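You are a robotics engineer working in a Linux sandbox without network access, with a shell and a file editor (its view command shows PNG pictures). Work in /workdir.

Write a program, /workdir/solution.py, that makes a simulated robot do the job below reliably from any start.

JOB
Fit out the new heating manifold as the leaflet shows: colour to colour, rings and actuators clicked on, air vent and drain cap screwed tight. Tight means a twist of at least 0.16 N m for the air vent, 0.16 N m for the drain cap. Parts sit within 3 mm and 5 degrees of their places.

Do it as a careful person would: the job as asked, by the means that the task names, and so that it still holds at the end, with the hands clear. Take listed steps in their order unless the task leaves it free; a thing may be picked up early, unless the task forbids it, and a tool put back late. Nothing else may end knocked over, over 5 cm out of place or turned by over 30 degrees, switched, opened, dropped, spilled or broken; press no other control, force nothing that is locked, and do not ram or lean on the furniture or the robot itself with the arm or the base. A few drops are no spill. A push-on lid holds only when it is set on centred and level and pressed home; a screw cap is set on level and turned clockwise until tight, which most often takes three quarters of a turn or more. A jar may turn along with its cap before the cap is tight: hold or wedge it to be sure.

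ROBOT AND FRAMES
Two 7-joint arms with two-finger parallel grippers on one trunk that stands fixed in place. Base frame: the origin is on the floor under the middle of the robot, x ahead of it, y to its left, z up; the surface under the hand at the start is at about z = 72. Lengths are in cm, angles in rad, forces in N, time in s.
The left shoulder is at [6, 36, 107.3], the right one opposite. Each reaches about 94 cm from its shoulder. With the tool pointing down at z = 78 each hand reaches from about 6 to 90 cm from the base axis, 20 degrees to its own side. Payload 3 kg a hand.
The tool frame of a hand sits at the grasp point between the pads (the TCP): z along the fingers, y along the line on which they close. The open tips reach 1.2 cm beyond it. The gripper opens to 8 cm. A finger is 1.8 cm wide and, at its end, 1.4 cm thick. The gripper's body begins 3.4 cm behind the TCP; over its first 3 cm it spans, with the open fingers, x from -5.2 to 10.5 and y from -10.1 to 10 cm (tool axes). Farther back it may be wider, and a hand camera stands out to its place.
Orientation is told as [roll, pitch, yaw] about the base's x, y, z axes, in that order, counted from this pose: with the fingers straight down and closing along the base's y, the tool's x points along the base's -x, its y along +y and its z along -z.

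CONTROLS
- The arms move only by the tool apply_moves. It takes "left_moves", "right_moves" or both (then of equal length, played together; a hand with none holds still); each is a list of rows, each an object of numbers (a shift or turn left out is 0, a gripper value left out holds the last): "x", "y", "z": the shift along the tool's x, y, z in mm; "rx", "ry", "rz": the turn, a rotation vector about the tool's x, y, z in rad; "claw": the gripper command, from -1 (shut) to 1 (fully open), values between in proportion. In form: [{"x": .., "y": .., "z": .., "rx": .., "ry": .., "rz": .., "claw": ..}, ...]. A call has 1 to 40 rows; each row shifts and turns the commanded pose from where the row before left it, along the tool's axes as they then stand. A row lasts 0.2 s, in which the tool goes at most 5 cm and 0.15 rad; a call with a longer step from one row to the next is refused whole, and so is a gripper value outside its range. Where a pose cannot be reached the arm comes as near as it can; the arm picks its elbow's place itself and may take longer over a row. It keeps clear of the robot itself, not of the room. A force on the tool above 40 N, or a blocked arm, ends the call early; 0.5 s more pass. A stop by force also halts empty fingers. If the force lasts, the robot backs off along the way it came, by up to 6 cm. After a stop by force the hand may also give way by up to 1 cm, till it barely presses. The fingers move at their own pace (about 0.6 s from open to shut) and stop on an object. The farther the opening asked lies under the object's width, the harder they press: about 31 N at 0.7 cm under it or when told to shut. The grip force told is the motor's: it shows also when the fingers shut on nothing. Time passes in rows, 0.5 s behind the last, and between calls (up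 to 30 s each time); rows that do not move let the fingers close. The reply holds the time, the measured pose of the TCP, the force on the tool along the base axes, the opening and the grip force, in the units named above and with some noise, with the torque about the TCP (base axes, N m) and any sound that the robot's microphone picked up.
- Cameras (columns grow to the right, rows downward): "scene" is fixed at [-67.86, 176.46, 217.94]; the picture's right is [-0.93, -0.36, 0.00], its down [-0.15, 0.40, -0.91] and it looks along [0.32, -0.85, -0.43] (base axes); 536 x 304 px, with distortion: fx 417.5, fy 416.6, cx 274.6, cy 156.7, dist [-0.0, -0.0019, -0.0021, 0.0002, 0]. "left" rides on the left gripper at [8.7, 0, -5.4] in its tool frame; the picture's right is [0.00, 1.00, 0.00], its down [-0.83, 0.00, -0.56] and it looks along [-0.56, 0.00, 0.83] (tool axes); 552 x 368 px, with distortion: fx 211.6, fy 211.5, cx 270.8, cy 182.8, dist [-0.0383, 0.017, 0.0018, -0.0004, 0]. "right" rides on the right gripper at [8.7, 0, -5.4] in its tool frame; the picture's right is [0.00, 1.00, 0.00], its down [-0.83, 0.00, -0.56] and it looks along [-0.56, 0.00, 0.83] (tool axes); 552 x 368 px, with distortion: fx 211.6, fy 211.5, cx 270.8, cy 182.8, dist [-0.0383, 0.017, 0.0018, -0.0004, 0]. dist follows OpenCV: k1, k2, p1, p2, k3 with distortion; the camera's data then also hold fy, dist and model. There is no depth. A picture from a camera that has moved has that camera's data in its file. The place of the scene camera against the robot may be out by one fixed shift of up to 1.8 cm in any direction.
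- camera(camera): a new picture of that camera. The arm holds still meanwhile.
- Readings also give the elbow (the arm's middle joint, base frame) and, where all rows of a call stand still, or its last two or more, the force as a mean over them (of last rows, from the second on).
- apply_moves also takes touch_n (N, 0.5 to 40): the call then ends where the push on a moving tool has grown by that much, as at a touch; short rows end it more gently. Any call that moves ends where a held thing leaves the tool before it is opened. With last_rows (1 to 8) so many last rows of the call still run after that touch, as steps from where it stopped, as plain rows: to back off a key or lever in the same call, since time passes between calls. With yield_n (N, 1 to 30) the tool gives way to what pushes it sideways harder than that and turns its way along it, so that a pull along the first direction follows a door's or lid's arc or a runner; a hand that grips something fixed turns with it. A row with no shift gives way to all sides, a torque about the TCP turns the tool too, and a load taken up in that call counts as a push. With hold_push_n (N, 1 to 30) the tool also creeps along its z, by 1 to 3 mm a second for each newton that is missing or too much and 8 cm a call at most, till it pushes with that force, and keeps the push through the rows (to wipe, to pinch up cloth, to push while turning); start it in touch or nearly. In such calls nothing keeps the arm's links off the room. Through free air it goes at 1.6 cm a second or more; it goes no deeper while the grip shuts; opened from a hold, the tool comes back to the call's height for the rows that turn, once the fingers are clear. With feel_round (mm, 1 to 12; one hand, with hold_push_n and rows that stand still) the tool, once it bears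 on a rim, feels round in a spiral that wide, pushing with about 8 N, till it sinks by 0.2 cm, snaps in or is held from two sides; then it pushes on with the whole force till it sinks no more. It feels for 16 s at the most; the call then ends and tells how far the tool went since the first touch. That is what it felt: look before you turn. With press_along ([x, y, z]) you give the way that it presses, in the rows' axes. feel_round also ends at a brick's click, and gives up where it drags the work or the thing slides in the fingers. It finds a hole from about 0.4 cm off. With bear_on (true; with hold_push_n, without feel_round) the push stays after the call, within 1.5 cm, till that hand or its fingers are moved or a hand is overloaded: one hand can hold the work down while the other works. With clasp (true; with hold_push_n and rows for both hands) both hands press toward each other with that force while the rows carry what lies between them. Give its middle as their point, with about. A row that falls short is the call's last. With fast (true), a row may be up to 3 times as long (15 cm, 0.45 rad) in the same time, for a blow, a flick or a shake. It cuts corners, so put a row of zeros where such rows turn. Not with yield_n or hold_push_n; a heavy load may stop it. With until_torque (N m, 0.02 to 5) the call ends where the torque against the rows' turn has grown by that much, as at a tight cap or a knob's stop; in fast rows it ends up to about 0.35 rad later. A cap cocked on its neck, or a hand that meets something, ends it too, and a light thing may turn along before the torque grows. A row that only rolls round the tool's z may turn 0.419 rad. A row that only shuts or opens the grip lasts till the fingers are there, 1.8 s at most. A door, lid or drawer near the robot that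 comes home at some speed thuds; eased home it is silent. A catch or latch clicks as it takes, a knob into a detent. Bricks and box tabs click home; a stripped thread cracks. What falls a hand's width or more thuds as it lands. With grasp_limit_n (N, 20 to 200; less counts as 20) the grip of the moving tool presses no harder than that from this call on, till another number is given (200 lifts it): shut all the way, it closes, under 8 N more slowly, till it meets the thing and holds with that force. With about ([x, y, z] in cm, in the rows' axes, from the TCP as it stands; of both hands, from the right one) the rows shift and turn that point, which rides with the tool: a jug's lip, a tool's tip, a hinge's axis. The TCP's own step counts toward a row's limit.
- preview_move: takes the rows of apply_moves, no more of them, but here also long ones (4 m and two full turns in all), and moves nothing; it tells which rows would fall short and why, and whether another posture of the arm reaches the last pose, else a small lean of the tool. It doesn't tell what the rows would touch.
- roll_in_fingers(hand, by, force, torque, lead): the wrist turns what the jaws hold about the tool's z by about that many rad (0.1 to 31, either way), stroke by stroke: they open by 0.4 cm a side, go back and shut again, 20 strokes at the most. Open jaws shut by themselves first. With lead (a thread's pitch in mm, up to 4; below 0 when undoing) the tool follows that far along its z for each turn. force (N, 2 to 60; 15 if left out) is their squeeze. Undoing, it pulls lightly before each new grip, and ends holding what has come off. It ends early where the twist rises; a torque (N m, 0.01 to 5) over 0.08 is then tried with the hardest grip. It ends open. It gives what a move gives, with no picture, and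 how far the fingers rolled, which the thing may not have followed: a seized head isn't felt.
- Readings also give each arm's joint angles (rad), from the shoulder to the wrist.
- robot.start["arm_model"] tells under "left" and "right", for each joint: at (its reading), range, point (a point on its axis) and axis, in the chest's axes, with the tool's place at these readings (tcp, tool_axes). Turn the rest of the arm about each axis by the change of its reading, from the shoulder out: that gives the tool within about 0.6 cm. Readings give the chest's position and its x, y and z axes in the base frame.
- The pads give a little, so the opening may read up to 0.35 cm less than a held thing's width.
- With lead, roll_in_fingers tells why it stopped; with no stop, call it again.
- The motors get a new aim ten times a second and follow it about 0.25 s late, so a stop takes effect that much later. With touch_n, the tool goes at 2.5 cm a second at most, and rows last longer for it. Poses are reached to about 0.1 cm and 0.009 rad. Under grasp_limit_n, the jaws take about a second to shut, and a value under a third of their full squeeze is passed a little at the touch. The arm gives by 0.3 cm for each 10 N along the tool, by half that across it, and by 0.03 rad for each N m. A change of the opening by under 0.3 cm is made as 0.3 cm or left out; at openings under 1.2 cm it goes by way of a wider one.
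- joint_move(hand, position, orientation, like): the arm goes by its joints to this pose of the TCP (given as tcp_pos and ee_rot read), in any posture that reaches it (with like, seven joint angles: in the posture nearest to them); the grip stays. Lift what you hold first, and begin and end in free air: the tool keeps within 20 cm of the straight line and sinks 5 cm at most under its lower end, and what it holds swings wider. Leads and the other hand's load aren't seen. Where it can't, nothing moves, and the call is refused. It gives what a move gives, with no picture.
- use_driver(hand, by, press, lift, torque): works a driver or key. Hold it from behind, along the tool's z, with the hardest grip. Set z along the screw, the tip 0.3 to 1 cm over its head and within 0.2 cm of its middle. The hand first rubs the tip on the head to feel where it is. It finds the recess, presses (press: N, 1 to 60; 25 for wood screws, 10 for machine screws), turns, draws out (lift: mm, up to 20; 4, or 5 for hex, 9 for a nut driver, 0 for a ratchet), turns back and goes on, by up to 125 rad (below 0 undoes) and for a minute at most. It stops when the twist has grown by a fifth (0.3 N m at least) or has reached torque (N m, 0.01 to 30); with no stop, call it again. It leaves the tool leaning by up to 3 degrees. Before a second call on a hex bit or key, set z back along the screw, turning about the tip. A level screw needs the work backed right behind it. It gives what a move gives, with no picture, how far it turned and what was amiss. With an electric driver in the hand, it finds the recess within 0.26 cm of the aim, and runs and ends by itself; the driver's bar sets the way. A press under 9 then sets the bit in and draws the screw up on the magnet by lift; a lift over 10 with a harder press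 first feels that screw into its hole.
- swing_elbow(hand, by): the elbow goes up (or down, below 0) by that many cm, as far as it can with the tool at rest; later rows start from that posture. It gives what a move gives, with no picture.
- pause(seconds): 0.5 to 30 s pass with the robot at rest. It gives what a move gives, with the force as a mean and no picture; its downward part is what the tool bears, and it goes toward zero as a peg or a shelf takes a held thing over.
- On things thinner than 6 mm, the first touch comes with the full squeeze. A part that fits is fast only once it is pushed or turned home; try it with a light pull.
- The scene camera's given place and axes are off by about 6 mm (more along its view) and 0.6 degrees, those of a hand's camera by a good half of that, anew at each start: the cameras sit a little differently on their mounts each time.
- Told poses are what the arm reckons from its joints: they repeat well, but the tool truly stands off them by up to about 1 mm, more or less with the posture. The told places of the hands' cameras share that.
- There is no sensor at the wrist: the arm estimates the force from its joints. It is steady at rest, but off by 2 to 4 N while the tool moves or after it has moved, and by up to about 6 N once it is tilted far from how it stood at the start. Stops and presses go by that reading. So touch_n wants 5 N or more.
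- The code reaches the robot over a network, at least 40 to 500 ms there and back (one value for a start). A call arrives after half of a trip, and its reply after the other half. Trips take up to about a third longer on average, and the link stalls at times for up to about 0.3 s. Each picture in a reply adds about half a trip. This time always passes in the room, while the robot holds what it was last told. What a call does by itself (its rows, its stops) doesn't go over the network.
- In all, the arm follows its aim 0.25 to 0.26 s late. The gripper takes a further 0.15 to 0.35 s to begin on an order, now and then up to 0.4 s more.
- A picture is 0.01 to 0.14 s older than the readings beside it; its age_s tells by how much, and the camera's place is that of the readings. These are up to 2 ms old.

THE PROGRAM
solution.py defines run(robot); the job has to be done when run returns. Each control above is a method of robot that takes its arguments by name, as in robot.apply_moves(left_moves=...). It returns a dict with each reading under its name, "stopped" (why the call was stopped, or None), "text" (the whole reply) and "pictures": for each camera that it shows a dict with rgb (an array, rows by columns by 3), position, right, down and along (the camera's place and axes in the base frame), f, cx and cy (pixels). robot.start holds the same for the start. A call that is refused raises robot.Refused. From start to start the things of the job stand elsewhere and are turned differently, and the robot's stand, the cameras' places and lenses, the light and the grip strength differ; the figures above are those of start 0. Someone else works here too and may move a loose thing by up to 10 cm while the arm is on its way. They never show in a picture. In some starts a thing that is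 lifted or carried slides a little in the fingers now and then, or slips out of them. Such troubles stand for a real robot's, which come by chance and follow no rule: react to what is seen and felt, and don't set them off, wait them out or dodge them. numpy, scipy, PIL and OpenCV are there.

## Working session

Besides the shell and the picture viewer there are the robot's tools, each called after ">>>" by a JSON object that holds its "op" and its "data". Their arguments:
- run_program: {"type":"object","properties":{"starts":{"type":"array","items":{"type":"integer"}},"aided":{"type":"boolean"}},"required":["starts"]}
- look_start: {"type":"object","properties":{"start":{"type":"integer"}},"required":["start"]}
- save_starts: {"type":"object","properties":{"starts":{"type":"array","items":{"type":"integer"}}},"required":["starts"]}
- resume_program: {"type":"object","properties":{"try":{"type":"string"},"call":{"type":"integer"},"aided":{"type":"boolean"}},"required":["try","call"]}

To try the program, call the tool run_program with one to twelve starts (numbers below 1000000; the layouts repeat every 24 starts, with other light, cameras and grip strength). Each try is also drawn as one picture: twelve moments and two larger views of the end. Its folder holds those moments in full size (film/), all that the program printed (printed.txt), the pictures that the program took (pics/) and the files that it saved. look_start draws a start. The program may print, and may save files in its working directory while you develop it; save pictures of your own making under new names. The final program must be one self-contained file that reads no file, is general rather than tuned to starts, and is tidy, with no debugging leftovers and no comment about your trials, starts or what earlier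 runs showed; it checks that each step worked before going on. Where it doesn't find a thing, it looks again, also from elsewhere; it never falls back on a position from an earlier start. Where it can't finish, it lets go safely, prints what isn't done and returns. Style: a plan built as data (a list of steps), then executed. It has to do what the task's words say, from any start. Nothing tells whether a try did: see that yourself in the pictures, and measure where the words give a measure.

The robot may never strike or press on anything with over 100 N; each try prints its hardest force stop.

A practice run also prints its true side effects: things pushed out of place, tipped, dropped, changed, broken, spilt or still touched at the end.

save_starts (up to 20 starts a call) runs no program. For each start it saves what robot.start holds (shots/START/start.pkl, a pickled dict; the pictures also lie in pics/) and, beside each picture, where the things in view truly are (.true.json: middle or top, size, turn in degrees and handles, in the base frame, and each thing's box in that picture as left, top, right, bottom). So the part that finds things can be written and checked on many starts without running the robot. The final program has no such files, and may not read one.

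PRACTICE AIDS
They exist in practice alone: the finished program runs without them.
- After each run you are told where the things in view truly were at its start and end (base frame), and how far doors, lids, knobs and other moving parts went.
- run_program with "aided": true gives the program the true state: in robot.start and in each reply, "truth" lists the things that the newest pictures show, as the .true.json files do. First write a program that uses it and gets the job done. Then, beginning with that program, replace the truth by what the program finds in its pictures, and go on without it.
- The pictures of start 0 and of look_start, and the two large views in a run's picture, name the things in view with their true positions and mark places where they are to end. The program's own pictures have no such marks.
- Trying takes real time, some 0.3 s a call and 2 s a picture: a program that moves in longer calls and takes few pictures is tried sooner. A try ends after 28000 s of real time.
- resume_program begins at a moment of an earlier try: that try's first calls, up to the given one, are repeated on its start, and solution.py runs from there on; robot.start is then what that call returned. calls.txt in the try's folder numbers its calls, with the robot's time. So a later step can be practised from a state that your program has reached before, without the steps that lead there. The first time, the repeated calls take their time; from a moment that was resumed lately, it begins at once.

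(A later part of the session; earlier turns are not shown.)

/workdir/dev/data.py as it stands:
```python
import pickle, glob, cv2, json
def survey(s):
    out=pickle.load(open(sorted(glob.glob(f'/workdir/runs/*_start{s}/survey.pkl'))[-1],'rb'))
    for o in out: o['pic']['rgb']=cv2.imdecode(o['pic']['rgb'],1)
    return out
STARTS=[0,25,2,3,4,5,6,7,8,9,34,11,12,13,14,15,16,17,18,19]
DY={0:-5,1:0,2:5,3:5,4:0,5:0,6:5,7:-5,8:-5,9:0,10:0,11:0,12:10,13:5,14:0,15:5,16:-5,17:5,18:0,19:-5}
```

```bash
cd /workdir; cat src/d_world.py src/f_arm.py
```

```text
def nearest(views, point, scene):
    """The closest views that show the point."""
    return sorted((view for view in views if view.shows(point, scene)),
                  key=lambda view: np.linalg.norm(view.eye - point))[:5]


class World:
    """What is known of the table: the manifold's pose and the parts that have been found."""

    def __init__(self, manifold):
        self.manifold, self.parts = manifold, []

    def scene(self, without=()):
        return join([placed(KIT, self.manifold)] + [part.solids for part in self.parts if part not in without])

    def point(self, x, y, z=0):
        return self.manifold[:3, :3] @ (x, y, z) + self.manifold[:3, 3]

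    def ground(self, points):
        """Height of the board, or of the table beside it, under the points."""
        local = (points - self.manifold[:3, 3]) @ self.manifold[:3, :3] - BOARD["at"][0]
        return self.manifold[2, 3] - BOARD_THICKNESS * (abs(local[..., :2]) > BOARD["half"][0, :2]).any(-1)

    def on_manifold(self, point):
        return gap(placed(MANIFOLD, self.manifold), point) < 2.5

    def resting(self, kind, point, height, tilt, heading):
        """The pose in which a part rests on the ground, with its axis at that height over the point."""
        axes = turn(UP * heading) @ turn((0, tilt, 0))
        shape = kind.shape
        lowest = (shape["at"][:, 2] * math.cos(tilt) - shape["half"][:, 2] * abs(math.cos(tilt))
                  - shape["half"][:, 0] * math.sin(tilt)).min()
        foot = point - axes[:, 2] * height
        foot[2] = self.ground(foot + axes[:, 2] * kind.height / 2) - lowest
        return pose(foot, axes)

    def settle(self, part):
        """Take a part that was measured close to one of its resting poses as being in it."""
        axis, part.at_rest = part.pose[:3, 2], False
        for tilt in np.radians((0, 180) + part.kind.side_rests):
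            rest = self.resting(part.kind, part.middle, part.kind.height / 2, tilt, math.atan2(axis[1], axis[0]))
            if abs(part.tilt - tilt) < 0.12 and abs(Part(part.kind, rest).middle[2] - part.middle[2]) < 0.3:
                part.pose, part.at_rest = rest, True

    def support(self, part, views, scene):
        """Mean area by which the views speak for the part, and its share of the area seen."""
        gain, area = np.transpose([view.evidence(part, scene) for view in views])
        if area.max() < 1.5:
            return 0, 0
        return (gain * area).sum() / area.sum(), gain.sum() / area.sum()

    def patches(self, views, colours):
        """Places above the table where the views agree on a colour that nothing known explains."""
        scene = self.scene()
        grid = np.stack(np.meshgrid(np.arange(-23.5, 24, 0.5), np.arange(-58, 59, 0.5), 0, indexing="ij"), -1)
        grid = grid @ self.manifold[:3, :3].T + self.manifold[:3, 3]
        grid[..., 2] = self.ground(grid)
        grid = grid + np.arange(0.5, 9, 0.8)[:, None] * UP
        votes, seen = np.zeros(grid.shape[:3] + (ANY + 1,), np.float32), np.full(grid.shape[:3], 0.5)
        for view in views:
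            pixel, inside = view.project(grid)
            distance = np.linalg.norm(grid - view.eye, axis=-1)
            inside &= distance < 42
            cell = np.rint(pixel[inside] / 2).astype(int) @ (1, 1000)
            _, sample, back = np.unique(cell, return_index=True, return_inverse=True)
            known = join([scene, view.hand])
            depth, index = (a[back] for a in cast(known, view.eye, unit(grid[inside][sample] - view.eye)))
            odds = view.odds_at(pixel[inside])
            odds[np.arange(len(odds)), known["colour"][index]] = 0
            clear = (distance[inside] < depth) & (index >= 0)
            votes[inside] += odds * clear[:, None]
            seen[inside] += clear
        for colour in colours:
            share = ndimage.gaussian_filter(votes[..., colour] / seen, (1.2, 1.2, 0.6), mode="constant")
            peaks = np.argwhere((share == ndimage.maximum_filter(share, (5, 5, 7))) & (share > 0.22))
            for peak in sorted(map(tuple, peaks), key=lambda peak: -share[peak])[:25]:
                yield colour, grid[peak]

    def climb(self, part, views, scene):
        """Shift and swivel a part in coarse steps for as long as the views like it better."""
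        steps = np.diag([0.7, 0.7, 0, 0, 0, 0.35])[[0, 1, 5] if 0.1 < part.tilt < 3 else [0, 1]]
        best = self.support(part, views, scene)[0], part
        for _ in range(5):
            trials = [Part(part.kind, nudged(part.pose, step, part.middle)) for step in (*steps, *-steps)]
            best = max([best] + [(self.support(trial, views, scene)[0], trial) for trial in trials], key=first)
            if best[1] is part:
                break
            part = best[1]
        return part

    def fit(self, part, views, scene):
        """The part as it suits the views best near its pose; one that lies is also tried end for end."""
        part, fits = self.climb(part, views[:3], scene), []
        trials = [part.pose]
        if 1.2 < part.tilt < 1.9:
            trials.append(nudged(part.pose, np.pi * np.eye(6)[5], part.middle))
        for where in trials:
            for reaches, spread in (((7, 5), (0.6, 0.6, 0.1, 0.03, 0.03, 0.3)), ((3, 2), (0.3, 0.3, 0.2, 0.1, 0.1, 0.1))):
                where = align(part.kind.shape, where, views, scene, spread, reaches)
            fits.append((self.support(Part(part.kind, where), views, scene)[0], Part(part.kind, where)))
        return max(fits, key=first)

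    def guess(self, kind, colour, point, views, scene):
        """The best pose in which a part of that kind could make the colour patch at the point."""
        mark, guesses = kind.marks[colour], []
        for tilt in (0, 180) + kind.side_rests:
            poses = [self.resting(kind, point, mark, math.radians(tilt), heading)
                     for heading in np.arange(0, 2 * np.pi, np.pi / 6 if tilt % 180 else 7)]
            if self.on_manifold(point):
                poses += [pose(point - where[:3, 2] * mark, where[:3, :3]) for where in poses]
            part = max((Part(kind, where) for where in poses), key=lambda part: self.support(part, views[:3], scene)[0])
            if self.support(part, views, scene)[1] > 0:
                gain, part = self.fit(part, views, scene)
                if gap(scene, part.middle) < math.hypot(kind.radius, kind.height / 2) + 0.3:
                    guesses.append((gain * (1.05 if tilt == 0 else 1), part))
        return max(guesses, key=first, default=(0, None))[1]

    def search(self, wanted, views):
        """Find parts of the wanted kinds in the views and add them; the best supported go first."""
        wanted, scene, guesses, added = list(wanted), self.scene(), {}, []
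        for colour, point in self.patches(views, sorted({colour for kind in wanted for colour in kind.marks})):
            near = nearest(views, point, scene)
            for kind in dict.fromkeys(wanted):
                if colour in kind.marks and len(near) > 1:
                    guesses[self.guess(kind, colour, point, near, scene)] = near
        guesses.pop(None, None)
        while True:
            scene = self.scene()
            scores = {part: self.support(part, near, scene) for part, near in guesses.items()
                      if part.kind in wanted and gap(scene, part.middle) > 0.3}
            good = [part for part, (_, share) in scores.items() if share > 0.35]
            if not good:
                break
            added.append(max(good, key=lambda part: np.prod(scores[part]) * (0.4 if self.on_manifold(part.middle) else 1)))
            added[-1].score = scores[added[-1]]  # DEV
            self.parts.append(added[-1])
            wanted.remove(added[-1].kind)
        for part in added:
            part.pose = align(part.kind.shape, part.pose, guesses[part], self.scene([part]), (0.3,) * 6, (3, 2, 2))
            part.raw = part.pose  # DEV
            self.settle(part)

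    def review(self, views):
        """Measure the loose parts anew and forget those that the views no longer bear out."""
        for part in [part for part in self.parts if not part.fitted]:
            scene = self.scene([part])
            near = nearest(views, part.middle, scene)
            if near:
                part.pose = align(part.kind.shape, part.pose, near, scene, (0.3,) * 6, (5, 3, 2))
                self.settle(part)
            if not near or self.support(part, near, scene)[1] < 0.4:
                self.parts.remove(part)

    def track(self, part, view, spread):
        """Measure a part from close by, and tell how well the view bears it out."""
        scene = self.scene([part])
        part.pose = align(part.kind.shape, part.pose, [view], scene, spread, (8, 5, 3, 2, 2))
        return self.support(part, [view], scene)[1]

    def has_changed(self, view):
        """Whether a loose part that the view should show plainly has gone."""
        for part in self.parts:
            if not part.fitted and np.linalg.norm(part.middle - view.eye) < 28:
                gain, area = view.evidence(part, self.scene([part]))
                if area > 3 and gain < -0.4 * area:
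                    log("gone", part.kind.name, part.middle, gain, area)  # DEV
                    return True
        return False

    def move_manifold(self, where):
        for part in self.parts:
            if part.fitted:
                part.pose = where @ np.linalg.inv(self.manifold) @ part.pose
        self.manifold = where

    def track_manifold(self, view):
        """Measure the manifold from close by; False if the view does not bear it out."""
        rest = self.scene()[len(MANIFOLD):]
        where = align(MANIFOLD, self.manifold, [view], rest, (0.3, 0.3, 0.005, 1e-4, 1e-4, 0.01), (8, 5, 3, 2))
        found = view.edge_offsets(placed(MANIFOLD, where), rest, 2)
        if found[abs(found[:, 6]) < 1.2, 7].sum() < 0.25 * len(found):
            return False
        self.move_manifold(where)
        return True


# ---------------------------------------------------------------- moving

class Trouble(Exception):
    """Something went wrong that a fresh look and another attempt may mend."""


def raised(where, by):
    return pose(UP * by) @ where


def between(side, start, goal, step=3.5, count=None):
    """Tool poses from start to goal, turning the way round that the last joint allows."""
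    ends = []
    for tool in (start, goal):
        axes = tool[:3, :3] @ DOWN
        yaw = math.atan2(axes[1, 0] - axes[0, 1], axes[0, 0] + axes[1, 1])
        yaw += 2 * np.pi * round((bearing(side, tool[:3, 3]) + posture(side, tool)[2] - yaw) / (2 * np.pi))
        ends.append(np.r_[tool[:3, 3], turn_vector(axes @ turn(-UP * yaw)), yaw])
    count = count or 1 + int(max(np.linalg.norm(ends[1][:3] - ends[0][:3]) / step,
                                 np.linalg.norm(ends[1][3:] - ends[0][3:]) / 0.13))
    return np.array([pose(at[:3], turn(at[3:6]) @ turn(UP * at[6]) @ DOWN) for at in np.linspace(*ends, count + 1)])


def rows_along(tools):
    rows = []
    for before, after in zip(tools, tools[1:]):
        step = np.linalg.inv(before) @ after
        rows.append(dict(zip(("x", "y", "z", "rx", "ry", "rz"),
                             np.r_[10 * step[:3, 3], turn_vector(step[:3, :3])].tolist())))
    return rows


def claw(opening):
    return {"claw": float(np.clip(opening / 4 - 1, -1, 1))}


class Arm:
    """One arm with its gripper and camera, and its latest readings."""

    def __init__(self, robot, side):
        self.robot, self.side = robot, side
        self.heard = ""      # sounds since this was last emptied
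        self.read(robot.start)
        self.camera = Camera(np.linalg.inv(self.tool) @ camera_pose(robot.start["pictures"][side]))

    def read(self, reply):
        axes = Rotation.from_euler("xyz", reply[self.side + "_ee_rot"]).as_matrix() @ DOWN
        self.tool, self.opening = pose(reply[self.side + "_tcp_pos"], axes), reply[self.side + "_gripper_width"]
        self.force, self.torque = (np.array(reply[self.side + name]) for name in ("_ft_force", "_torque"))
        self.joints, self.stopped = np.array(reply[self.side + "_joint angles"]), reply["stopped"] or ""
        self.heard += reply.get("heard") or ""

    @property
    def downward(self):
        """Straight down, in the tool's axes."""
        return (-self.tool[2, :3]).tolist()

    @property
    def is_twisted(self):
        """Whether the elbow has wandered far from its place over the line from shoulder to wrist."""
        return abs(self.joints[2]) > 0.9

    def untwist(self):
        """Bring the elbow back up, with the tool ending where it is."""
        swing = -SIGNS[self.side] * bearing(self.side, self.tool[:3, 3])
        self.read(self.robot.joint_move(hand=self.side, position=self.tool[:3, 3].tolist(),
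                                        orientation=Rotation.from_matrix(self.tool[:3, :3] @ DOWN).as_euler("xyz").tolist(),
                                        like=[swing, 0.15, 0, 2.0, 0, 1.0, swing]))

    def play(self, rows, **options):
        """Run the rows; False if they were stopped."""
        for start in range(0, len(rows), 40):
            self.read(self.robot.apply_moves(**{self.side + "_moves": rows[start:start + 40]}, **options))
            if "left the tool" in self.stopped:
                raise Trouble("the part slipped out of the fingers")
            if self.stopped:
                return False
        return True

    def path(self, *goals):
        tools = [self.tool]
        for goal in goals:
            tools += [*between(self.side, tools[-1], goal)[1:], goal]
        return tools[:-1]

    def move(self, *goals):
        return self.play(rows_along(self.path(*goals)))

    def trim(self, goal, tolerance=0.06):
        """Take out what the arm has fallen short of a goal in free air; False if it stays well off."""
        for _ in range(3):
            if np.linalg.norm(goal[:3, 3] - self.tool[:3, 3]) < tolerance or not self.move(goal):
                break
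        return not self.stopped and np.linalg.norm(goal[:3, 3] - self.tool[:3, 3]) < tolerance + 0.2

    def shift(self, by):
        return self.play(rows_along([self.tool, pose(by) @ self.tool]))

    def lower(self, goal, step=0.5, touch=9):
        """Go straight to the goal, but stop at a touch; False if something was met."""
        return self.play(rows_along(between(self.side, self.tool, goal, step)), touch_n=touch)

    def open(self, opening):
        return self.play([claw(opening)])

    def reaches(self, *goals):
        tools = [self.tool]
        for goal in goals:
            tools += list(between(self.side, tools[-1], goal, count=4)[1:])
        return "fall short" not in self.robot.preview_move(**{self.side + "_moves": rows_along(tools)})["text"]

    def picture(self):
        return self.robot.camera(camera=self.side)["pictures"][self.side]

    def look(self):
        self.last = self.picture()  # DEV
        return View(self.last, self.camera, self.opening)  # DEV
        return View(self.picture(), self.camera, self.opening)
```

```bash
cd /workdir; cat src/b_models.py; ls dev; cat dev/rec.py; ls runs/019_start28
```

```text
# ---------------------------------------------------------------- the kit and the hand

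BOARD_TOP, BOARD_THICKNESS = 72.9, 0.9
CIRCUITS = {"red": (7.5, RED), "yellow": (2.5, YELLOW), "green": (-2.5, GREEN), "blue": (-7.5, BLUE)}
SUPPLY, RETURN, WELL, STUD = 4.0, -4.0, 13.5, -13.5


def manifold_solids():
    """The bare manifold; its frame lies on the board under its middle, x from return to supply."""
    groups = [box((-2.3, 2.3), (-9.6, 9.6), (3.3, 3.6), PALE)]
    for x, colour in ((RETURN, BLUE), (SUPPLY, RED)):
        groups += [box((x - 1.68, x + 1.68), (-15.55, 15.5), (1.0, 4.4), PALE),
                   box((-7.75, 7.75), np.sign(x) * np.array([9.75, 11.75]), (0, 0.85), PALE),
                   stack((1.33, 4.4, 5.0, colour), (0.94, 5.0, 6.0, BRASS), at=(x, WELL, 0)),
                   stack((1.29, 4.4, 4.95, BRASS), (0.52, 4.95, 5.9, BRASS), at=(x, STUD, 0)),
                   placed(stack((1.45, 15.5, 16.2, BRASS), (1.3, 16.2, 17.2, colour)),
                          pose((x, 0, 2.7), turn((-np.pi / 2, 0, 0))))]
        groups += [placed(stack((1.05, 5.68, 6.2, BRASS), (0.8, 6.2, 7.1, BRASS)),
                          pose((0, y, 2.7), turn((0, np.sign(x) * np.pi / 2, 0))))
                   for y, _ in CIRCUITS.values()]
    for y, colour in CIRCUITS.values():
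        groups += [box((-1.08, 1.08), (y - 2.0, y + 2.0), (3.6, 3.62), colour),
                   stack((1.49, 4.4, 6.0, BRASS), at=(SUPPLY, y, 0)),
                   stack((1.8, 4.4, 4.95, colour), (1.8, 4.95, 5.05, BRASS), (1.45, 5.05, 6.0, BRASS),
                         at=(RETURN, y, 0))]
    return join(groups)


MANIFOLD = manifold_solids()
BOARD = box((-18.3, 10.4), (-39.1, 40.1), (-BOARD_THICKNESS, 0), WOOD)
TABLE_TOP = box((-23.5, 50), (-59, 60), (-4, -BOARD_THICKNESS), TABLE)
LEAFLET = join([placed(box((0, 0.4), (-20.5, 21.5), (0, 32.7), PALE), pose((11.5, 0, -0.9), turn((0, 0.62, 0)))),
                box((11.7, 30.7), (-20.5, 21.5), (-0.9, -0.7), PALE)])
HOLDERS = join([stack((1.25, 0, 0.6, WOOD), at=(x, y, 0)) for x in (-14.2, -7.4, -0.6, 6.2) for y in (-22.5, 23.5)]
               + [stack((0.8, 0, 1.2, WOOD), at=(x, 37.1, 0)) for x in (-7.4, -0.6)])
KIT = join([MANIFOLD, BOARD, TABLE_TOP, LEAFLET, HOLDERS])


@dataclass(eq=False)
class Kind:
    """A sort of part. Heights count from its foot; seat and mouth from the board."""
    name: str
    shape: np.ndarray
    marks: dict          # colour -> height of the patch by which the part is spotted
    side_rests: tuple    # tilts in which it can lie
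    grips: tuple         # heights at which it may be gripped
    width: float         # width between the fingers
    fastening: str       # push, click or screw
    mouth: float         # height of its foot under which it is surely past its seat's rims
    seat: float          # height of its foot when it is home

    @property
    def height(self):
        return (self.shape["at"][:, 2] + self.shape["half"][:, 2]).max()

    @property
    def radius(self):
        return self.shape["half"][:, 0].max()

    @property
    def girth(self):
        """The largest radius near the heights at which it is gripped."""
        near = abs(self.shape["at"][:, 2] - self.grips[0]) < self.shape["half"][:, 2] + 0.5
        return self.shape["half"][near, 0].max()

    @property
    def waist(self):
        """The heights between which it has that radius."""
        drums = self.shape[self.shape["half"][:, 0] == self.girth]
        return (drums["at"][:, 2] - drums["half"][:, 2]).min(), (drums["at"][:, 2] + drums["half"][:, 2]).max()


def actuator(name):
    colour = CIRCUITS[name][1]
    shape = stack((1.88, 0, 2.7, PALE), (1.88, 2.7, 4.7, colour), (1.65, 4.7, 5.0, colour), (0.75, 5.0, 5.2, PALE))
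    return Kind(name + " actuator", shape, {colour: 3.9}, (90,), (4.1, 3.2), 3.7, "click", 5.8, 5.1)


def thermometer(name, colour):
    shape = stack((0.4, 0, 1.6, PALE), (1.8, 1.6, 2.78, colour), (1.5, 2.78, 2.8, PALE))
    return Kind(name + " thermometer", shape, {colour: 2.2, PALE: 2.7}, (49, 90), (2.25,), 3.5, "push", 5.72, 4.4)


CAP = Kind("drain cap", stack((1.37, 0, 1.8, BLACK)),
           {BLACK: 0.9}, (90,), (1.1,), 2.68, "screw", 5.72, 5.05)
VENT = Kind("air vent", stack((1.0, 0, 1.4, BRASS), (1.48, 1.4, 4.3, BRASS), (0.42, 4.3, 5.1, BLACK)),
            {BRASS: 2.6}, (90,), (3.4, 2.7), 3.0, "screw", 5.72, 5.05)
METER = Kind("flow meter", stack((0.7, 0, 0.5, BRASS), (0.72, 0.5, 0.75, BLACK), (0.7, 0.75, 1.6, BRASS),
                                 (1.03, 1.6, 2.4, BLACK), (0.62, 2.4, 4.4, PALE), (0.62, 4.4, 4.65, RED),
                                 (0.62, 4.65, 5.7, PALE)),
             {PALE: 4.0, BLACK: 2.0}, (78, 97), (4.6, 3.8), 1.2, "push", 5.72, 4.4)
RING = Kind("locking ring", stack((1.45, 0, 1.6, RED)),
            {RED: 0.8}, (90,), (1.0,), 2.8, "click", 7.6, 6.0)
INSERT = Kind("valve insert", stack((0.8, 0, 0.55, BRASS), (0.82, 0.55, 0.8, BLACK), (0.8, 0.8, 1.6, BRASS),
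                                    (1.1, 1.6, 2.7, BRASS), (0.18, 2.7, 3.1, PALE)),
              {BRASS: 1.9}, (80,), (2.2, 2.5), 1.95, "push", 5.72, 4.4)
ACTUATORS = {name: actuator(name) for name in CIRCUITS}
RED_DIAL, BLUE_DIAL = thermometer("red", RED), thermometer("blue", BLUE)


@dataclass(eq=False)
class Part:
    kind: Kind
    pose: np.ndarray     # foot and axes in the base frame
    fitted: bool = False
    at_rest: bool = False    # in one of its kind's resting poses on level ground

    @property
    def solids(self):
        return placed(self.kind.shape, self.pose)

    @property
    def middle(self):
        return self.pose[:3, 3] + self.pose[:3, 2] * self.kind.height / 2

    @property
    def tilt(self):
        return math.acos(np.clip(self.pose[2, 2], -1, 1))


def hand_solids(opening):
    """Gripper, camera and wrist in the tool frame."""
    groups = [box((-2.0, 2.0), (-10.2, 10.2), (-7.5, -3.4), ANY), box((-3.2, 3.2), (-10.2, 10.2), (-11, -7.5), ANY),
              box((-5.2, -2.0), (-1.8, 1.8), (-8.5, -4.6), ANY), box((3.2, 9.0), (-1.4, 1.4), (-9.5, -7.5), ANY),
              placed(box((-1.4, 1.4), (-1.4, 1.4), (-2.9, -0.1), ANY), pose((8.7, 0, -5.4), turn((0, -0.59, 0)))),
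              stack((4.8, -25, -11, ANY))]
    for side in (-1, 1):
        finger = join([box((-0.9, 0.9), (0, side * 1.4), (-0.8, 1.2), ANY),
                       box((-1.0, 1.0), (side * 0.8, side * 2.6), (-3.4, -2.2), ANY),
                       placed(box((-0.9, 0.9), (0, side * 1.05), (-2.5, 0), ANY),
                              pose((0, side * 0.5, -0.6), turn((side * 0.53, 0, 0))))])
        groups.append(placed(finger, pose((0, side * opening / 2, 0))))
    return join(groups)

base.py
boot.py
build.sh
col.py
col2.py
data.py
geo.py
handov.py
lab.py
lib.py
mfit.py
mfit2.py
mont.py
rec.py
t1.py
t10.py
t2.py
t2all.sh
t3.py
t4.py
t5.py
t6.py
t7.py
t8.py
t9.py
worlds.py
from lib import *
ALL=[CAP,VENT,METER,RING,INSERT,*ACTUATORS.values(),RED_DIAL,BLUE_DIAL]; KN={k.name:k for k in ALL}
def records(run):
    out=[]
    with open(f'/workdir/runs/{run}/record.pkl','rb') as f:
        while True:
            try: out.append(pickle.load(f))
            except EOFError: return out
def unpack(r):
    p=dict(r['picture'],rgb=cv2.imdecode(r['picture']['rgb'],1)); v=View(p,Camera(*r['camera']),r['opening'])
    W=World(r['manifold']); W.parts=[Part(KN[n],T,f) for n,T,f in r['others']]; part=Part(KN[r['kind']],r['expected']); W.parts.append(part)
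    return v,W,part
def crop(v,W,part,sc=3,half=110,poses=()):
    im=draw(v,part.solids,sc,W.scene([part]))
    for T in poses: im=draw(v,placed(part.kind.shape,T),sc,W.scene([part]),(255,0,255),im)
    c=((v.project(part.middle)[0]+.5)*sc).astype(int); im=np.pad(im,((half,half),(half,half),(0,0)))
    c=np.clip(c,0,np.array(im.shape[1::-1])-2*half)
    return rot(im[c[1]:c[1]+2*half,c[0]:c[0]+2*half])
calls.txt
film
film.png
log.txt
pics
printed.txt
record.pkl
solution.py
```

```bash
cd /workdir; cat runs/019_start28/printed.txt | head -60; grep -n "valve insert\|!!\|survey\|new" runs/019_start28/log.txt | tail -70
```

```text
air vent: the hand met something on its way to the air vent stopped in row 12 (right hand): the force on the tool changed by as much as was asked; the commanded pose now lies on the row's line, as far along as the tool got
valve insert: the part slipped out of the fingers
valve insert: the part slipped out of the fingers
valve insert: the hand met something on its way to the valve insert stopped in row 13 (left hand): the force on the tool changed by as much as was asked; the commanded pose now lies on the row's line, as far along as the tool got
valve insert: the fingers did not close on the valve insert
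valve insert: the hand met something on its way to the valve insert stopped in row 9 (left hand): the force on the tool changed by as much as was asked; the commanded pose now lies on the row's line, as far along as the tool got
valve insert: the fingers did not close on the valve insert
valve insert: it is not home yet
valve insert: no valve insert can be taken
valve insert: no valve insert can be taken
valve insert: no valve insert can be taken
valve insert: no valve insert can be taken
valve insert: no valve insert can be taken
valve insert: no valve insert can be taken
valve insert: no valve insert can be taken
valve insert: no valve insert can be taken
Not done: valve insert, red actuator, yellow actuator, green actuator, blue actuator, red thermometer, blue thermometer
6:     new air vent [ 75.51 -24.58  74.38] 90.0 [10.13  0.86]
7:     new red thermometer [83.61 46.88 73.4 ] 0.0 [8.77 0.8 ]
8:     new blue thermometer [66.08 38.43 74.3 ] 0.0 [7.88 0.76]
9:     new locking ring [83.4  26.09 73.7 ] 0.0 [6.3 0.8]
10:     new locking ring [78.22 29.67 73.7 ] 0.0 [6.21 0.79]
11:     new locking ring [63.81 31.   73.7 ] 0.0 [6.   0.79]
12:     new locking ring [71.41 29.68 73.7 ] 0.0 [5.97 0.78]
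13:     new drain cap [ 84.07 -29.1   73.8 ] 0.0 [4.68 0.62]
14:     new flow meter [ 71.25 -31.96  75.75] 0.0 [3.92 0.68]
15:     new flow meter [ 85.07 -23.09  75.75] 0.0 [4.19 0.63]
16:     new flow meter [68.37 -8.75 75.75] 0.0 [4.   0.65]
17:     new flow meter [ 71.96 -28.07  75.75] 0.0 [3.91 0.66]
18:     new valve insert [76.42 23.8  74.45] 0.0 [3.65 0.69]
19:     new valve insert [90.53 26.4  73.08] 80.0 [3.54 0.67]
20:     new valve insert [66.68 23.18 74.45] 0.0 [3.51 0.66]
21:     new valve insert [71.44 22.82 74.45] 0.0 [3.09 0.63]
42:   !! air vent the hand met something on its way to the air vent stopped in row 12 (right hand): the force on the tool changed by as much as was asked; the commanded pose now lies on the row's line, as far along as the tool got [ 75.42 -24.55  75.37] calls 131
43:   survey [78.87 -0.49 72.9 ] missing []
150:   >> valve insert left [66.66 23.17 74.45] fit [74.87  7.01 77.34] 0.3 lean 0.26 0.26 calls 536
153:   !! valve insert the part slipped out of the fingers [70.51 15.5  82.69] calls 547
154:   survey [78.84 -0.51 72.94] missing []
155:     new valve insert [68.19 21.56 74.01] 80.0 [3.66 0.64]
156:   >> valve insert left [76.42 23.77 74.49] fit [74.87  7.01 77.34] 0.3 lean 0.26 0.26 calls 579
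164:   >> valve insert left [71.41 22.82 74.49] fit [74.74  1.89 77.35] 0.34 lean 0.26 0.26 calls 610
172:   >> valve insert left [68.19 21.56 74.01] set down [63.29 11.9  72.94] 5.8 lean 42.5 37.5 calls 637
177:   >> valve insert right [63.34 11.89 74.49] fit [74.75 -3.13 77.34] 0.3 lean 0.26 0.26 calls 652
185:   >> valve insert left [90.51 26.39 73.11] set down [66.21  5.29 73.75] 8.73 lean 25.0 25.0 calls 680
190:   >> valve insert left [64.79  5.98 74.02] set down [63.38 11.99 72.94] 4.66 lean 27.5 52.5 calls 699
193:   !! valve insert the part slipped out of the fingers [63.72  6.53 82.39] calls 709
194:   survey [78.83 -0.57 72.94] missing []
195:     new valve insert [62.84  6.11 73.65] 75.18 [2.4  0.42]
196:   >> valve insert left [62.84  6.11 73.65] set down [63.38 11.99 72.94] 5.91 lean 22.69 52.5 calls 741
198:   !! valve insert the hand met something on its way to the valve insert stopped in row 13 (left hand): the force on the tool changed by as much as was asked; the commanded pose now lies on the row's line, as far along as the tool got [63.23  6.36 75.74] calls 749
199:   survey [78.83 -0.57 72.94] missing []
200:   >> valve insert left [62.65  6.04 73.58] set down [63.38 11.99 72.94] 6.68 lean 23.29 52.5 calls 779
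203:   !! valve insert the fingers did not close on the valve insert [62.75  6.13 74.63] calls 790
204:   survey [78.83 -0.57 72.94] missing []
205:   >> valve insert left [62.58  5.97 73.52] set down [63.38 11.99 72.94] 5.56 lean 19.35 52.5 calls 820
207:   !! valve insert the hand met something on its way to the valve insert stopped in row 9 (left hand): the force on the tool changed by as much as was asked; the commanded pose now lies on the row's line, as far along as the tool got [63.03  6.31 77.95] calls 828
208:   survey [78.83 -0.57 72.94] missing []
209:   >> valve insert left [62.55  6.   73.61] set down [63.38 11.99 72.94] 5.24 lean 21.42 52.5 calls 858
212:   !! valve insert the fingers did not close on the valve insert [63.38  6.79 74.51] calls 868
213:   survey [78.83 -0.57 72.94] missing []
214:   >> valve insert left [62.47  6.04 73.53] set down [63.38 11.99 72.94] 5.69 lean 23.65 52.5 calls 898
219:   >> valve insert right [63.4  12.02 74.49] fit [74.8  -8.05 77.34] 0.3 lean 0.26 0.26 calls 915
229:   !! valve insert it is not home yet [74.95 -7.92 83.61] calls 949
230:   survey [78.86 -0.6  72.94] missing ['valve insert']
231:   survey [78.86 -0.6  72.94] missing ['valve insert']
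232:   !! valve insert no valve insert can be taken [84.03 40.1  91.88] calls 1010
233:   survey [78.86 -0.6  72.94] missing ['valve insert']
234:   survey [78.86 -0.6  72.94] missing ['valve insert']
235:   !! valve insert no valve insert can be taken [ 83.99 -40.01  91.94] calls 1069
236:   survey [78.86 -0.6  72.94] missing ['valve insert']
237:   survey [78.86 -0.6  72.94] missing ['valve insert']
238:   !! valve insert no valve insert can be taken [84.01 40.12 92.05] calls 1128
239:   survey [78.86 -0.6  72.94] missing ['valve insert']
240:   survey [78.86 -0.6  72.94] missing ['valve insert']
241:   !! valve insert no valve insert can be taken [ 83.98 -39.98  91.92] calls 1187
242:   survey [78.86 -0.6  72.94] missing ['valve insert']
243:   survey [78.86 -0.6  72.94] missing ['valve insert']
244:   !! valve insert no valve insert can be taken [83.95 39.89 92.23] calls 1246
245:   survey [78.86 -0.6  72.94] missing ['valve insert']
246:   survey [78.86 -0.6  72.94] missing ['valve insert']
247:   !! valve insert no valve insert can be taken [ 84.01 -39.92  91.95] calls 1306
250:   survey [78.86 -0.6  72.94] missing ['valve insert']
251:   survey [78.86 -0.6  72.94] missing ['valve insert']
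252:   !! valve insert no valve insert can be taken [83.95 40.06 91.95] calls 1367
253:   survey [78.86 -0.6  72.94] missing ['valve insert']
254:   survey [78.86 -0.6  72.94] missing ['valve insert']
255:   !! valve insert no valve insert can be taken [ 84.04 -39.99  91.96] calls 1426
```

```bash
cd /workdir; cat dev/lib.py; cat src/c_vision.py
```

```text
import sys,glob,types,pickle,time
sys.path.insert(0,'/workdir/dev')
src=''.join(open(f).read() for f in sorted(glob.glob('/workdir/src/[a-z]_*.py')))
open('/workdir/tmp/sol.py','w').write(src)
sys.path.insert(0,'/workdir/tmp')
from sol import *
import data
MOUNT=pose((8.7,0,-5.4),np.stack([[0,1,0],[-0.829,0,-0.559],[-0.559,0,0.829]],1))
COL=np.array([(200,150,90),(90,130,110),(255,140,0),(230,230,230),(20,20,20),(255,0,0),(255,255,0),(0,200,0),(0,0,255),(255,0,255)])
def classim(v):
    o=v.odds.astype('f4'); o[...,ANY]=1-o.sum(-1); return cv2.rotate(np.clip(o@COL,0,255).astype('u1'),cv2.ROTATE_180)
def save(ims,cols,name='a'):
    ims=list(ims)
    while len(ims)%cols: ims.append(ims[0]*0)
    cv2.imwrite(f'/workdir/tmp/{name}.png',np.vstack([np.hstack(ims[i:i+cols]) for i in range(0,len(ims),cols)])[:,:,::-1])
def draw(v,S,sc=2,scene=None,col=(0,255,255),im=None):
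    if im is None: im=cv2.resize(v.rgb.clip(0,255).astype('u1'),None,fx=sc,fy=sc,interpolation=cv2.INTER_CUBIC)
    if not len(S): return im
    eye=v.eye; P,T,o=edges(S,eye,.1); ray=unit(P-eye); side=unit(np.cross(ray,T))/211*.7; A=join([S,v.hand]+([scene] if scene is not None else []))
    a=cast(A,eye,unit(ray+side))[1]; b=cast(A,eye,unit(ray-side))[1]
    uv,ins=v.project(P); ok=((a==o)|(b==o))&(a!=b)&ins
    q=((uv[ok]+.5)*sc).astype(int); im[q[:,1],q[:,0]]=col
    return im
def rot(im): return cv2.rotate(im,cv2.ROTATE_180)
def views_of(s):
    S=data.survey(s); V={}
    for h in ('right','left'):
        P=[o['pic'] for o in S if o['hand']==h]; cam=Camera(MOUNT); cam.wood=wood_tone(P[:3]); V[h]=[View(p,cam,8) for p in P]
    return S,V

# ---------------------------------------------------------------- seeing

# Mean and spread of (warmth, tint, brightness) of each material, counted from the board's wood.
PALETTE = np.array([
    [(0.00, 0.00, -0.10), (0.045, 0.030, 0.30)],
    [(-0.22, -0.24, -0.40), (0.035, 0.030, 0.25)],
    [(0.47, -0.05, -0.20), (0.200, 0.055, 0.42)],
    [(-0.27, -0.07, 0.00), (0.070, 0.045, 0.33)],
    [(-0.20, -0.03, -1.15), (0.130, 0.065, 0.25)],
    [(-0.14, 0.78, -0.10), (0.160, 0.250, 0.38)],
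    [(0.90, -0.38, 0.10), (0.280, 0.110, 0.30)],
    [(0.15, -0.80, -0.35), (0.170, 0.250, 0.38)],
    [(-0.80, -0.20, -0.30), (0.160, 0.130, 0.36)]], np.float32)


def tones(rgb):
    """Warmth, tint and brightness of each pixel; a camera's colour cast only shifts them."""
    log = np.log(rgb + 10)
    warmth = log[..., 1] - log[..., 2]
    return np.stack([warmth, log[..., 0] - log[..., 1] - 0.35 * warmth, log.max(-1)], -1)


def densities(tone):
    """How well each material explains each tone; the last column stands for anything else."""
    mean, spread = PALETTE[:, 0], PALETTE[:, 1]
    misfit = 1 + (tone ** 2 @ (spread ** -2).T - 2 * tone @ (mean / spread ** 2).T + ((mean / spread) ** 2).sum(1)) / 5
    return np.concatenate([1 / (np.square(misfit * misfit) * spread.prod(1)), np.ones_like(tone[..., :1])], -1)


def wood_tone(pictures):
    """The tone of the board's wood in one camera: the shift that suits the palette best."""
    tone = np.concatenate([tones(picture["rgb"][4::9, 4::9].astype(np.float32)).reshape(-1, 3)
                           for picture in pictures])
    best, step = np.median(tone, 0), np.array([0.08, 0.06, 0.2])
    moves = np.stack(np.meshgrid(*[np.arange(-2, 3)] * 2, np.arange(-1, 2)), -1).reshape(-1, 3)
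    for _ in range(4):
        best = max(best + moves * step, key=lambda shift: np.log(densities(tone - shift).sum(-1)).sum())
        step /= 2
    return best.astype(np.float32)


@dataclass
class Camera:
    mount: np.ndarray                                      # told pose in the tool frame
    fix: np.ndarray = field(default_factory=pose)          # true pose in the told one
    wood: np.ndarray = None


def camera_pose(picture):
    return pose(picture["position"], np.transpose([picture["right"], picture["down"], picture["along"]]))


class View:
    """One picture of a hand camera, with the odds of each material at each pixel."""

    def __init__(self, picture, camera, opening):
        self.camera, self.told = camera, camera_pose(picture)
        self.tool = self.told @ np.linalg.inv(camera.mount)
        self.hand = placed(hand_solids(opening), self.tool)
        self.focal, self.centre = np.array([picture["f"], picture["fy"]]), np.array([picture["cx"], picture["cy"]])
        self.distortion = picture["dist"]
        self.rgb = cv2.GaussianBlur(picture["rgb"].astype(np.float32), (0, 0), 0.6)
        tone = tones(self.rgb) - camera.wood
        density = densities(tone)
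        odds = density / density.sum(-1, keepdims=True)
        odds[..., BLACK] += odds[..., PALE] * np.clip(-3 * (tone[..., 2] + 0.2), 0, 0.8)    # black with a sheen
        odds[..., ANY] = 0
        self.odds = odds.astype(np.float16)

    @property
    def pose(self):
        return self.told @ self.camera.fix

    @property
    def eye(self):
        return self.pose[:3, 3]

    def project(self, points):
        """Pixel of each point, and whether it lies in the picture."""
        local = (points - self.eye) @ self.pose[:3, :3]
        x, y = np.moveaxis(local[..., :2] / np.maximum(local[..., 2:], 0.01), -1, 0)
        k1, k2, p1, p2 = self.distortion[:4]
        r2 = x * x + y * y
        radial = 1 + k1 * r2 + k2 * r2 * r2
        pixel = np.stack([x * radial + 2 * p1 * x * y + p2 * (r2 + 2 * x * x),
                          y * radial + 2 * p2 * x * y + p1 * (r2 + 2 * y * y)], -1) * self.focal + self.centre
        size = np.array(self.rgb.shape[1::-1])
        return pixel, (local[..., 2] > 1) & (r2 < 3) & ((pixel > 2) & (pixel < size - 3)).all(-1)

    def shows(self, point, scene):
        ahead = point - self.eye
        return self.project(point)[1] and (cast(join([scene, self.hand]), self.eye, unit(ahead)[None])[0][0]
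                                           > np.linalg.norm(ahead) - 0.3)

    def odds_at(self, pixel, colour=slice(None)):
        column, row = np.moveaxis(np.clip(np.rint(pixel), 0, np.array(self.rgb.shape[1::-1]) - 1).astype(int), -1, 0)
        return self.odds[row, column, colour].astype(np.float32)

    def evidence(self, part, scene):
        """Area (cm2) that the part explains better than the scene alone does, and its area in view.

        Its colours spilling past its outline count against it."""
        ahead = part.middle - self.eye
        across = unit(np.cross(ahead, self.pose[:3, 0]))
        steps = np.linspace(-1, 1, 26) * (math.hypot(part.kind.radius, part.kind.height / 2) + 0.5)
        grid = (ahead + steps[:, None, None] * across + steps[:, None] * unit(np.cross(ahead, across))).reshape(-1, 3)
        rays, solids, scene = unit(grid), part.solids, join([scene, self.hand])
        distance, index = cast(solids, self.eye, rays)
        pixel, inside = self.project(self.eye + grid)
        keep = inside & cv2.dilate((index >= 0).reshape(26, 26).astype(np.uint8), np.ones((5, 5))).ravel().astype(bool)
        behind, other = cast(scene, self.eye, rays[keep])
        odds, index, row = self.odds_at(pixel[keep]), index[keep], np.arange(keep.sum())
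        before = odds[row, scene["colour"][other]]
        known = (other >= 0) & (scene["colour"][other] != ANY)
        seen = (other >= 0) & (index >= 0) & (distance[keep] < behind + 0.2)
        gain = odds[row, solids["colour"][index]] - before
        spill = np.maximum(odds[:, list(part.kind.marks)].max(1) - before, 0)[known & (index < 0)]
        return np.array([gain[seen].sum() - 0.5 * spill.sum(), seen.sum()]) * (steps[1] - steps[0]) ** 2

    def edge_offsets(self, solids, scene, reach):
        """Where the solids' visible colour edges lie in the picture, within reach pixels of the model's.

        Returns rows of (point, pixels per cm of its motion, offset in pixels, weight, outward sign)."""
        eye, everything = self.eye, join([solids, scene, self.hand])
        nearest = np.linalg.norm(solids["at"] - eye, axis=1).min()
        points, tangents, owners = edges(solids, eye, 2.5 * nearest / self.focal[0])
        rays = unit(points - eye)
        sides = unit(np.cross(rays, tangents))
        plus, minus = (cast(everything, eye, unit(rays + sign * sides / self.focal[0]))[1] for sign in (1, -1))
        colour = np.append(everything["colour"], ANY)
        pixel, inside = self.project(points)
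        keep = (inside & ((plus == owners) | (minus == owners)) & (colour[plus] != colour[minus])
                & (np.maximum(plus, minus) < len(solids) + len(scene)))
        if not keep.any():
            return np.zeros((0, 9))
        points, sides, pixel, plus, minus, owners = (a[keep] for a in (points, sides, pixel, plus, minus, owners))
        normal = unit(self.project(points + 0.01 * tangents[keep])[0] - pixel)[:, ::-1] * (1, -1)
        scale = ((self.project(points + 0.01 * sides)[0] - pixel) * normal).sum(1) / 0.01
        steps = np.arange(-reach - 2.5, reach + 2.6, 0.5)
        line = (pixel[:, None] + steps[:, None] * (normal * np.sign(scale)[:, None])[:, None]).astype(np.float32)
        lean = self.odds_at(line, colour[plus][:, None]) - self.odds_at(line, colour[minus][:, None])
        contrast = np.clip((lean[:, 8:] + lean[:, 6:-2] - lean[:, 2:-6] - lean[:, :-8]) / 2, 0, 1)
        shade = cv2.remap(self.rgb, line[..., 0], line[..., 1], cv2.INTER_CUBIC)
        slope = np.linalg.norm(shade[:, 5:-3] - shade[:, 3:-5], axis=2)
        steps, row = steps[4:-4], np.arange(len(points))
        best = np.argmax((contrast * slope * np.exp(-0.5 * (steps / reach) ** 2))[:, 1:-1], 1) + 1
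        before, peak, after = (slope[row, best + i] for i in (-1, 0, 1))
        offset = steps[best] + np.clip(0.25 * (after - before) / np.maximum(2 * peak - before - after, 1e-3), -0.5, 0.5)
        return np.c_[points, sides * abs(scale)[:, None], offset, contrast[row, best], np.where(minus == owners, 1, -1)]


def motion_rows(found, pivot):
    """Change of each edge offset with a shift and a turn about the pivot."""
    return np.c_[found[:, 3:6], np.cross(found[:, :3] - pivot, found[:, 3:6])]


def robust_step(rows, found, spread, drift, reach):
    """The step that best explains the edge offsets, held to a prior that lies drift behind."""
    rows, offset = np.c_[rows, found[:, 8]], found[:, 6]
    prior, drift = np.append(spread, 0.4) ** -2.0, np.append(drift, 0)
    step = np.zeros(rows.shape[1])
    for width in (reach, reach / 2, reach / 4):
        weight = 0.5 * found[:, 7] / (1 + ((offset - rows @ step) / width) ** 2) / max(1, width) ** 2
        step = np.linalg.solve(rows.T * weight @ rows + np.diag(prior), rows.T @ (weight * offset) - prior * drift)
    return step[:-1]


def nudged(where, step, pivot):
    return pose(pivot + step[:3], turn(step[3:])) @ pose(-pivot) @ where


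def align(shape, where, views, scene, spread, reaches):
    """Move a shape onto its edges in the views; spread tells how freely it shifts and turns."""
    middle, drift = shape["at"].mean(0), np.zeros(6)
    for reach in reaches:
        pivot = where[:3, :3] @ middle + where[:3, 3]
        found = np.concatenate([view.edge_offsets(placed(shape, where), scene, reach) for view in views])
        step = robust_step(motion_rows(found, pivot), found, spread, drift, reach)
        where, drift = nudged(where, step, pivot), drift + step
    return where


def spot_manifold(views):
    """The manifold's rough pose from its row of four coloured labels, or None."""
    x, y = np.arange(50, 105, 0.4), np.arange(-45, 45, 0.4)
    grid = np.stack(np.meshgrid(x, y, BOARD_TOP + 3.6, indexing="ij"), -1)[:, :, 0]
    odds = sum(view.odds_at(pixel) * inside[..., None] for view in views for pixel, inside in [view.project(grid)])
    odds = ndimage.uniform_filter(odds / len(views), (4, 8, 1))
    best = (0, None)
    for yaw in np.arange(-1.5, 1.5, 0.03):
        score = np.prod([ndimage.shift(odds[..., colour], np.array([math.sin(yaw), -math.cos(yaw)]) * along / 0.4,
                                       order=1) for along, colour in CIRCUITS.values()], 0)
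        i, j = np.unravel_index(np.argmax(score), score.shape)
        if score[i, j] > max(best[0], 1e-4):
            best = score[i, j], pose((x[i], y[j], BOARD_TOP), turn(UP * yaw))
    return best[1]


def calibrate(manifold, views):
    """Refine the manifold's pose together with the true mounting of the views' camera."""
    camera, drift = views[0].camera, np.zeros(12)
    spread = np.array([1, 1, 0.01, 2e-4, 2e-4, 0.1] + [0.4] * 3 + [0.006] * 3)
    for reach in (7, 6, 4, 3, 2, 2):
        solids, rest = placed(MANIFOLD, manifold), placed(KIT[len(MANIFOLD):], manifold)
        found = [view.edge_offsets(solids, rest, reach) for view in views]
        rows = [np.c_[motion_rows(f, manifold[:3, 3]), -motion_rows(f, view.eye) @ np.kron(np.eye(2), view.pose[:3, :3])]
                for f, view in zip(found, views)]
        step = robust_step(np.concatenate(rows), np.concatenate(found), spread, drift, reach)
        manifold, drift = nudged(manifold, step[:6], manifold[:3, 3]), drift + step
        camera.fix = camera.fix @ pose(step[6:9], turn(step[9:]))
    return manifold
```

```bash
cd /workdir; sed -n 185,232p runs/019_start28/log.txt; ls runs/019_start28/film runs/019_start28/pics | head -40; tail -3 runs/019_start28/calls.txt
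```

```text
   >> valve insert left [90.51 26.39 73.11] set down [66.21  5.29 73.75] 8.73 lean 25.0 25.0 calls 680
   pick 0.53 shift [0.14 0.04 0.  ] tilt [ 0.   -0.04  0.  ] q [-0.08  1.25  0.35  0.94 -0.59  0.6  -2.71]
   grip 2.21 of 1.95 off [ 0.   -0.04  0.02] F [-0.2 -0.5  0.3]
   hold 0.61 shift [ 0.17 -0.09 -0.22] tilt [ 0.   -0.01] q [ 0.46  0.94  0.02  1.25 -0.02  1.38  0.01]
   down [-0.07  0.   -0.08]  F [1.6 0.  0.4]
   >> valve insert left [64.79  5.98 74.02] set down [63.38 11.99 72.94] 4.66 lean 27.5 52.5 calls 699
   pick 0.56 shift [-0.25  0.12  0.  ] tilt [-0.01 -0.02  0.  ] q [ 0.47  0.64  0.    2.11 -0.05 -0.09  0.06]
   grip 2.23 of 1.95 off [-0.01 -0.04  0.02] F [0.7 0.4 1.2]
   !! valve insert the part slipped out of the fingers [63.72  6.53 82.39] calls 709
   survey [78.83 -0.57 72.94] missing []
     new valve insert [62.84  6.11 73.65] 75.18 [2.4  0.42]
   >> valve insert left [62.84  6.11 73.65] set down [63.38 11.99 72.94] 5.91 lean 22.69 52.5 calls 741
   pick 0.52 shift [-0.07 -0.02 -0.01] tilt [-0.03  0.05 -0.03] q [ 0.42  0.75 -0.02  1.64  0.44  1.    0.77]
   !! valve insert the hand met something on its way to the valve insert stopped in row 13 (left hand): the force on the tool changed by as much as was asked; the commanded pose now lies on the row's line, as far along as the tool got [63.23  6.36 75.74] calls 749
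   survey [78.83 -0.57 72.94] missing []
   >> valve insert left [62.65  6.04 73.58] set down [63.38 11.99 72.94] 6.68 lean 23.29 52.5 calls 779
   pick 0.49 shift [ 0.02 -0.12  0.01] tilt [-0.09  0.09  0.  ] q [0.39 0.73 0.01 1.68 0.45 0.96 0.8 ]
   grip 2.92 of 1.95 off [-0.03  0.01 -0.05] F [ 0.6 -1.   1. ]
   !! valve insert the fingers did not close on the valve insert [62.75  6.13 74.63] calls 790
   survey [78.83 -0.57 72.94] missing []
   >> valve insert left [62.58  5.97 73.52] set down [63.38 11.99 72.94] 5.56 lean 19.35 52.5 calls 820
   pick 0.52 shift [-0.02  0.05  0.05] tilt [ 0.21 -0.19 -0.14] q [ 0.06  0.71  0.39  1.82  0.13  0.71 -2.03]
   !! valve insert the hand met something on its way to the valve insert stopped in row 9 (left hand): the force on the tool changed by as much as was asked; the commanded pose now lies on the row's line, as far along as the tool got [63.03  6.31 77.95] calls 828
   survey [78.83 -0.57 72.94] missing []
   >> valve insert left [62.55  6.   73.61] set down [63.38 11.99 72.94] 5.24 lean 21.42 52.5 calls 858
   pick 0.54 shift [-0.2   0.06 -0.01] tilt [ 0.03 -0.01 -0.07] q [ 0.43  0.74 -0.04  1.66  0.44  0.97  0.77]
   grip 2.86 of 1.95 off [ 0.02 -0.04 -0.02] F [ 1.8 -0.5  3.4]
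   !! valve insert the fingers did not close on the valve insert [63.38  6.79 74.51] calls 868
   survey [78.83 -0.57 72.94] missing []
   >> valve insert left [62.47  6.04 73.53] set down [63.38 11.99 72.94] 5.69 lean 23.65 52.5 calls 898
   pick 0.51 shift [-0.18  0.09  0.  ] tilt [-0.05  0.06 -0.04] q [ 0.41  0.73 -0.02  1.67  0.47  0.98  0.78]
   grip 2.3 of 1.95 off [-0.04 -0.03  0.05] F [ 0.6 -0.6  0.3]
   hold -0.23 shift [-0.03 -0.01 -0.16] tilt [0.01 0.  ] q [ 1.7   1.18 -1.17  2.15  2.59  0.5  -1.51]
   down [ 0.02  0.03 -0.12]  F [0.8 0.2 0.8]
   >> valve insert right [63.4  12.02 74.49] fit [74.8  -8.05 77.34] 0.3 lean 0.26 0.26 calls 915
   twisted left [ 0.95  0.87 -1.43  1.85  0.91  1.29 -0.75]
   untwisted [-0.18  0.26 -0.01  1.92  0.    0.97 -0.2 ] 
   pick 0.31 shift [-0.33 -0.1   0.  ] tilt [0. 0. 0.] q [ 0.44  1.01  0.37  1.25 -0.39  0.95 -0.62]
   grip 1.48 of 1.95 off [-0.03  0.05  0.01] F [0.5 0.  0.3]
   hold 0.48 shift [-0.08 -0.13 -0.17] tilt [0. 0.] q [ 0.17  0.93  0.3   1.32 -0.29  0.94 -0.52]
   manifold [0.06 0.03 0.  ]
   touch 5.41 [-0.03 -0.07] F [1.1 0.9 0.1] 
   press 5.4 load [-1.6 -0.3 30.5] sent [-0.41 -0.16 -2.  ]  
   seated 0.14 proud 0.13
   !! valve insert it is not home yet [74.95 -7.92 83.61] calls 949
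   survey [78.86 -0.6  72.94] missing ['valve insert']
   survey [78.86 -0.6  72.94] missing ['valve insert']
   !! valve insert no valve insert can be taken [84.03 40.1  91.88] calls 1010
runs/019_start28/film:
00_0s.png
01_82s.png
02_138s.png
03_227s.png
04_365s.png
05_569s.png
06_869s.png
07_1074s.png
08_1328s.png
09_1638s.png
10_2021s.png
11_2455s.png

runs/019_start28/pics:
000_left.json
000_left.png
000_right.json
000_right.png
000_scene.json
000_scene.png
003_right.json
003_right.png
006_right.json
006_right.png
009_right.json
009_right.png
011_right.json
011_right.png
013_right.json
013_right.png
016_right.json
016_right.png
018_right.json
018_right.png
022_left.json
022_left.png
025_left.json
025_left.png
027_left.json
1425 2448.1 s apply_moves
1426 2448.2 s camera
1427 2454.7 s apply_moves
```

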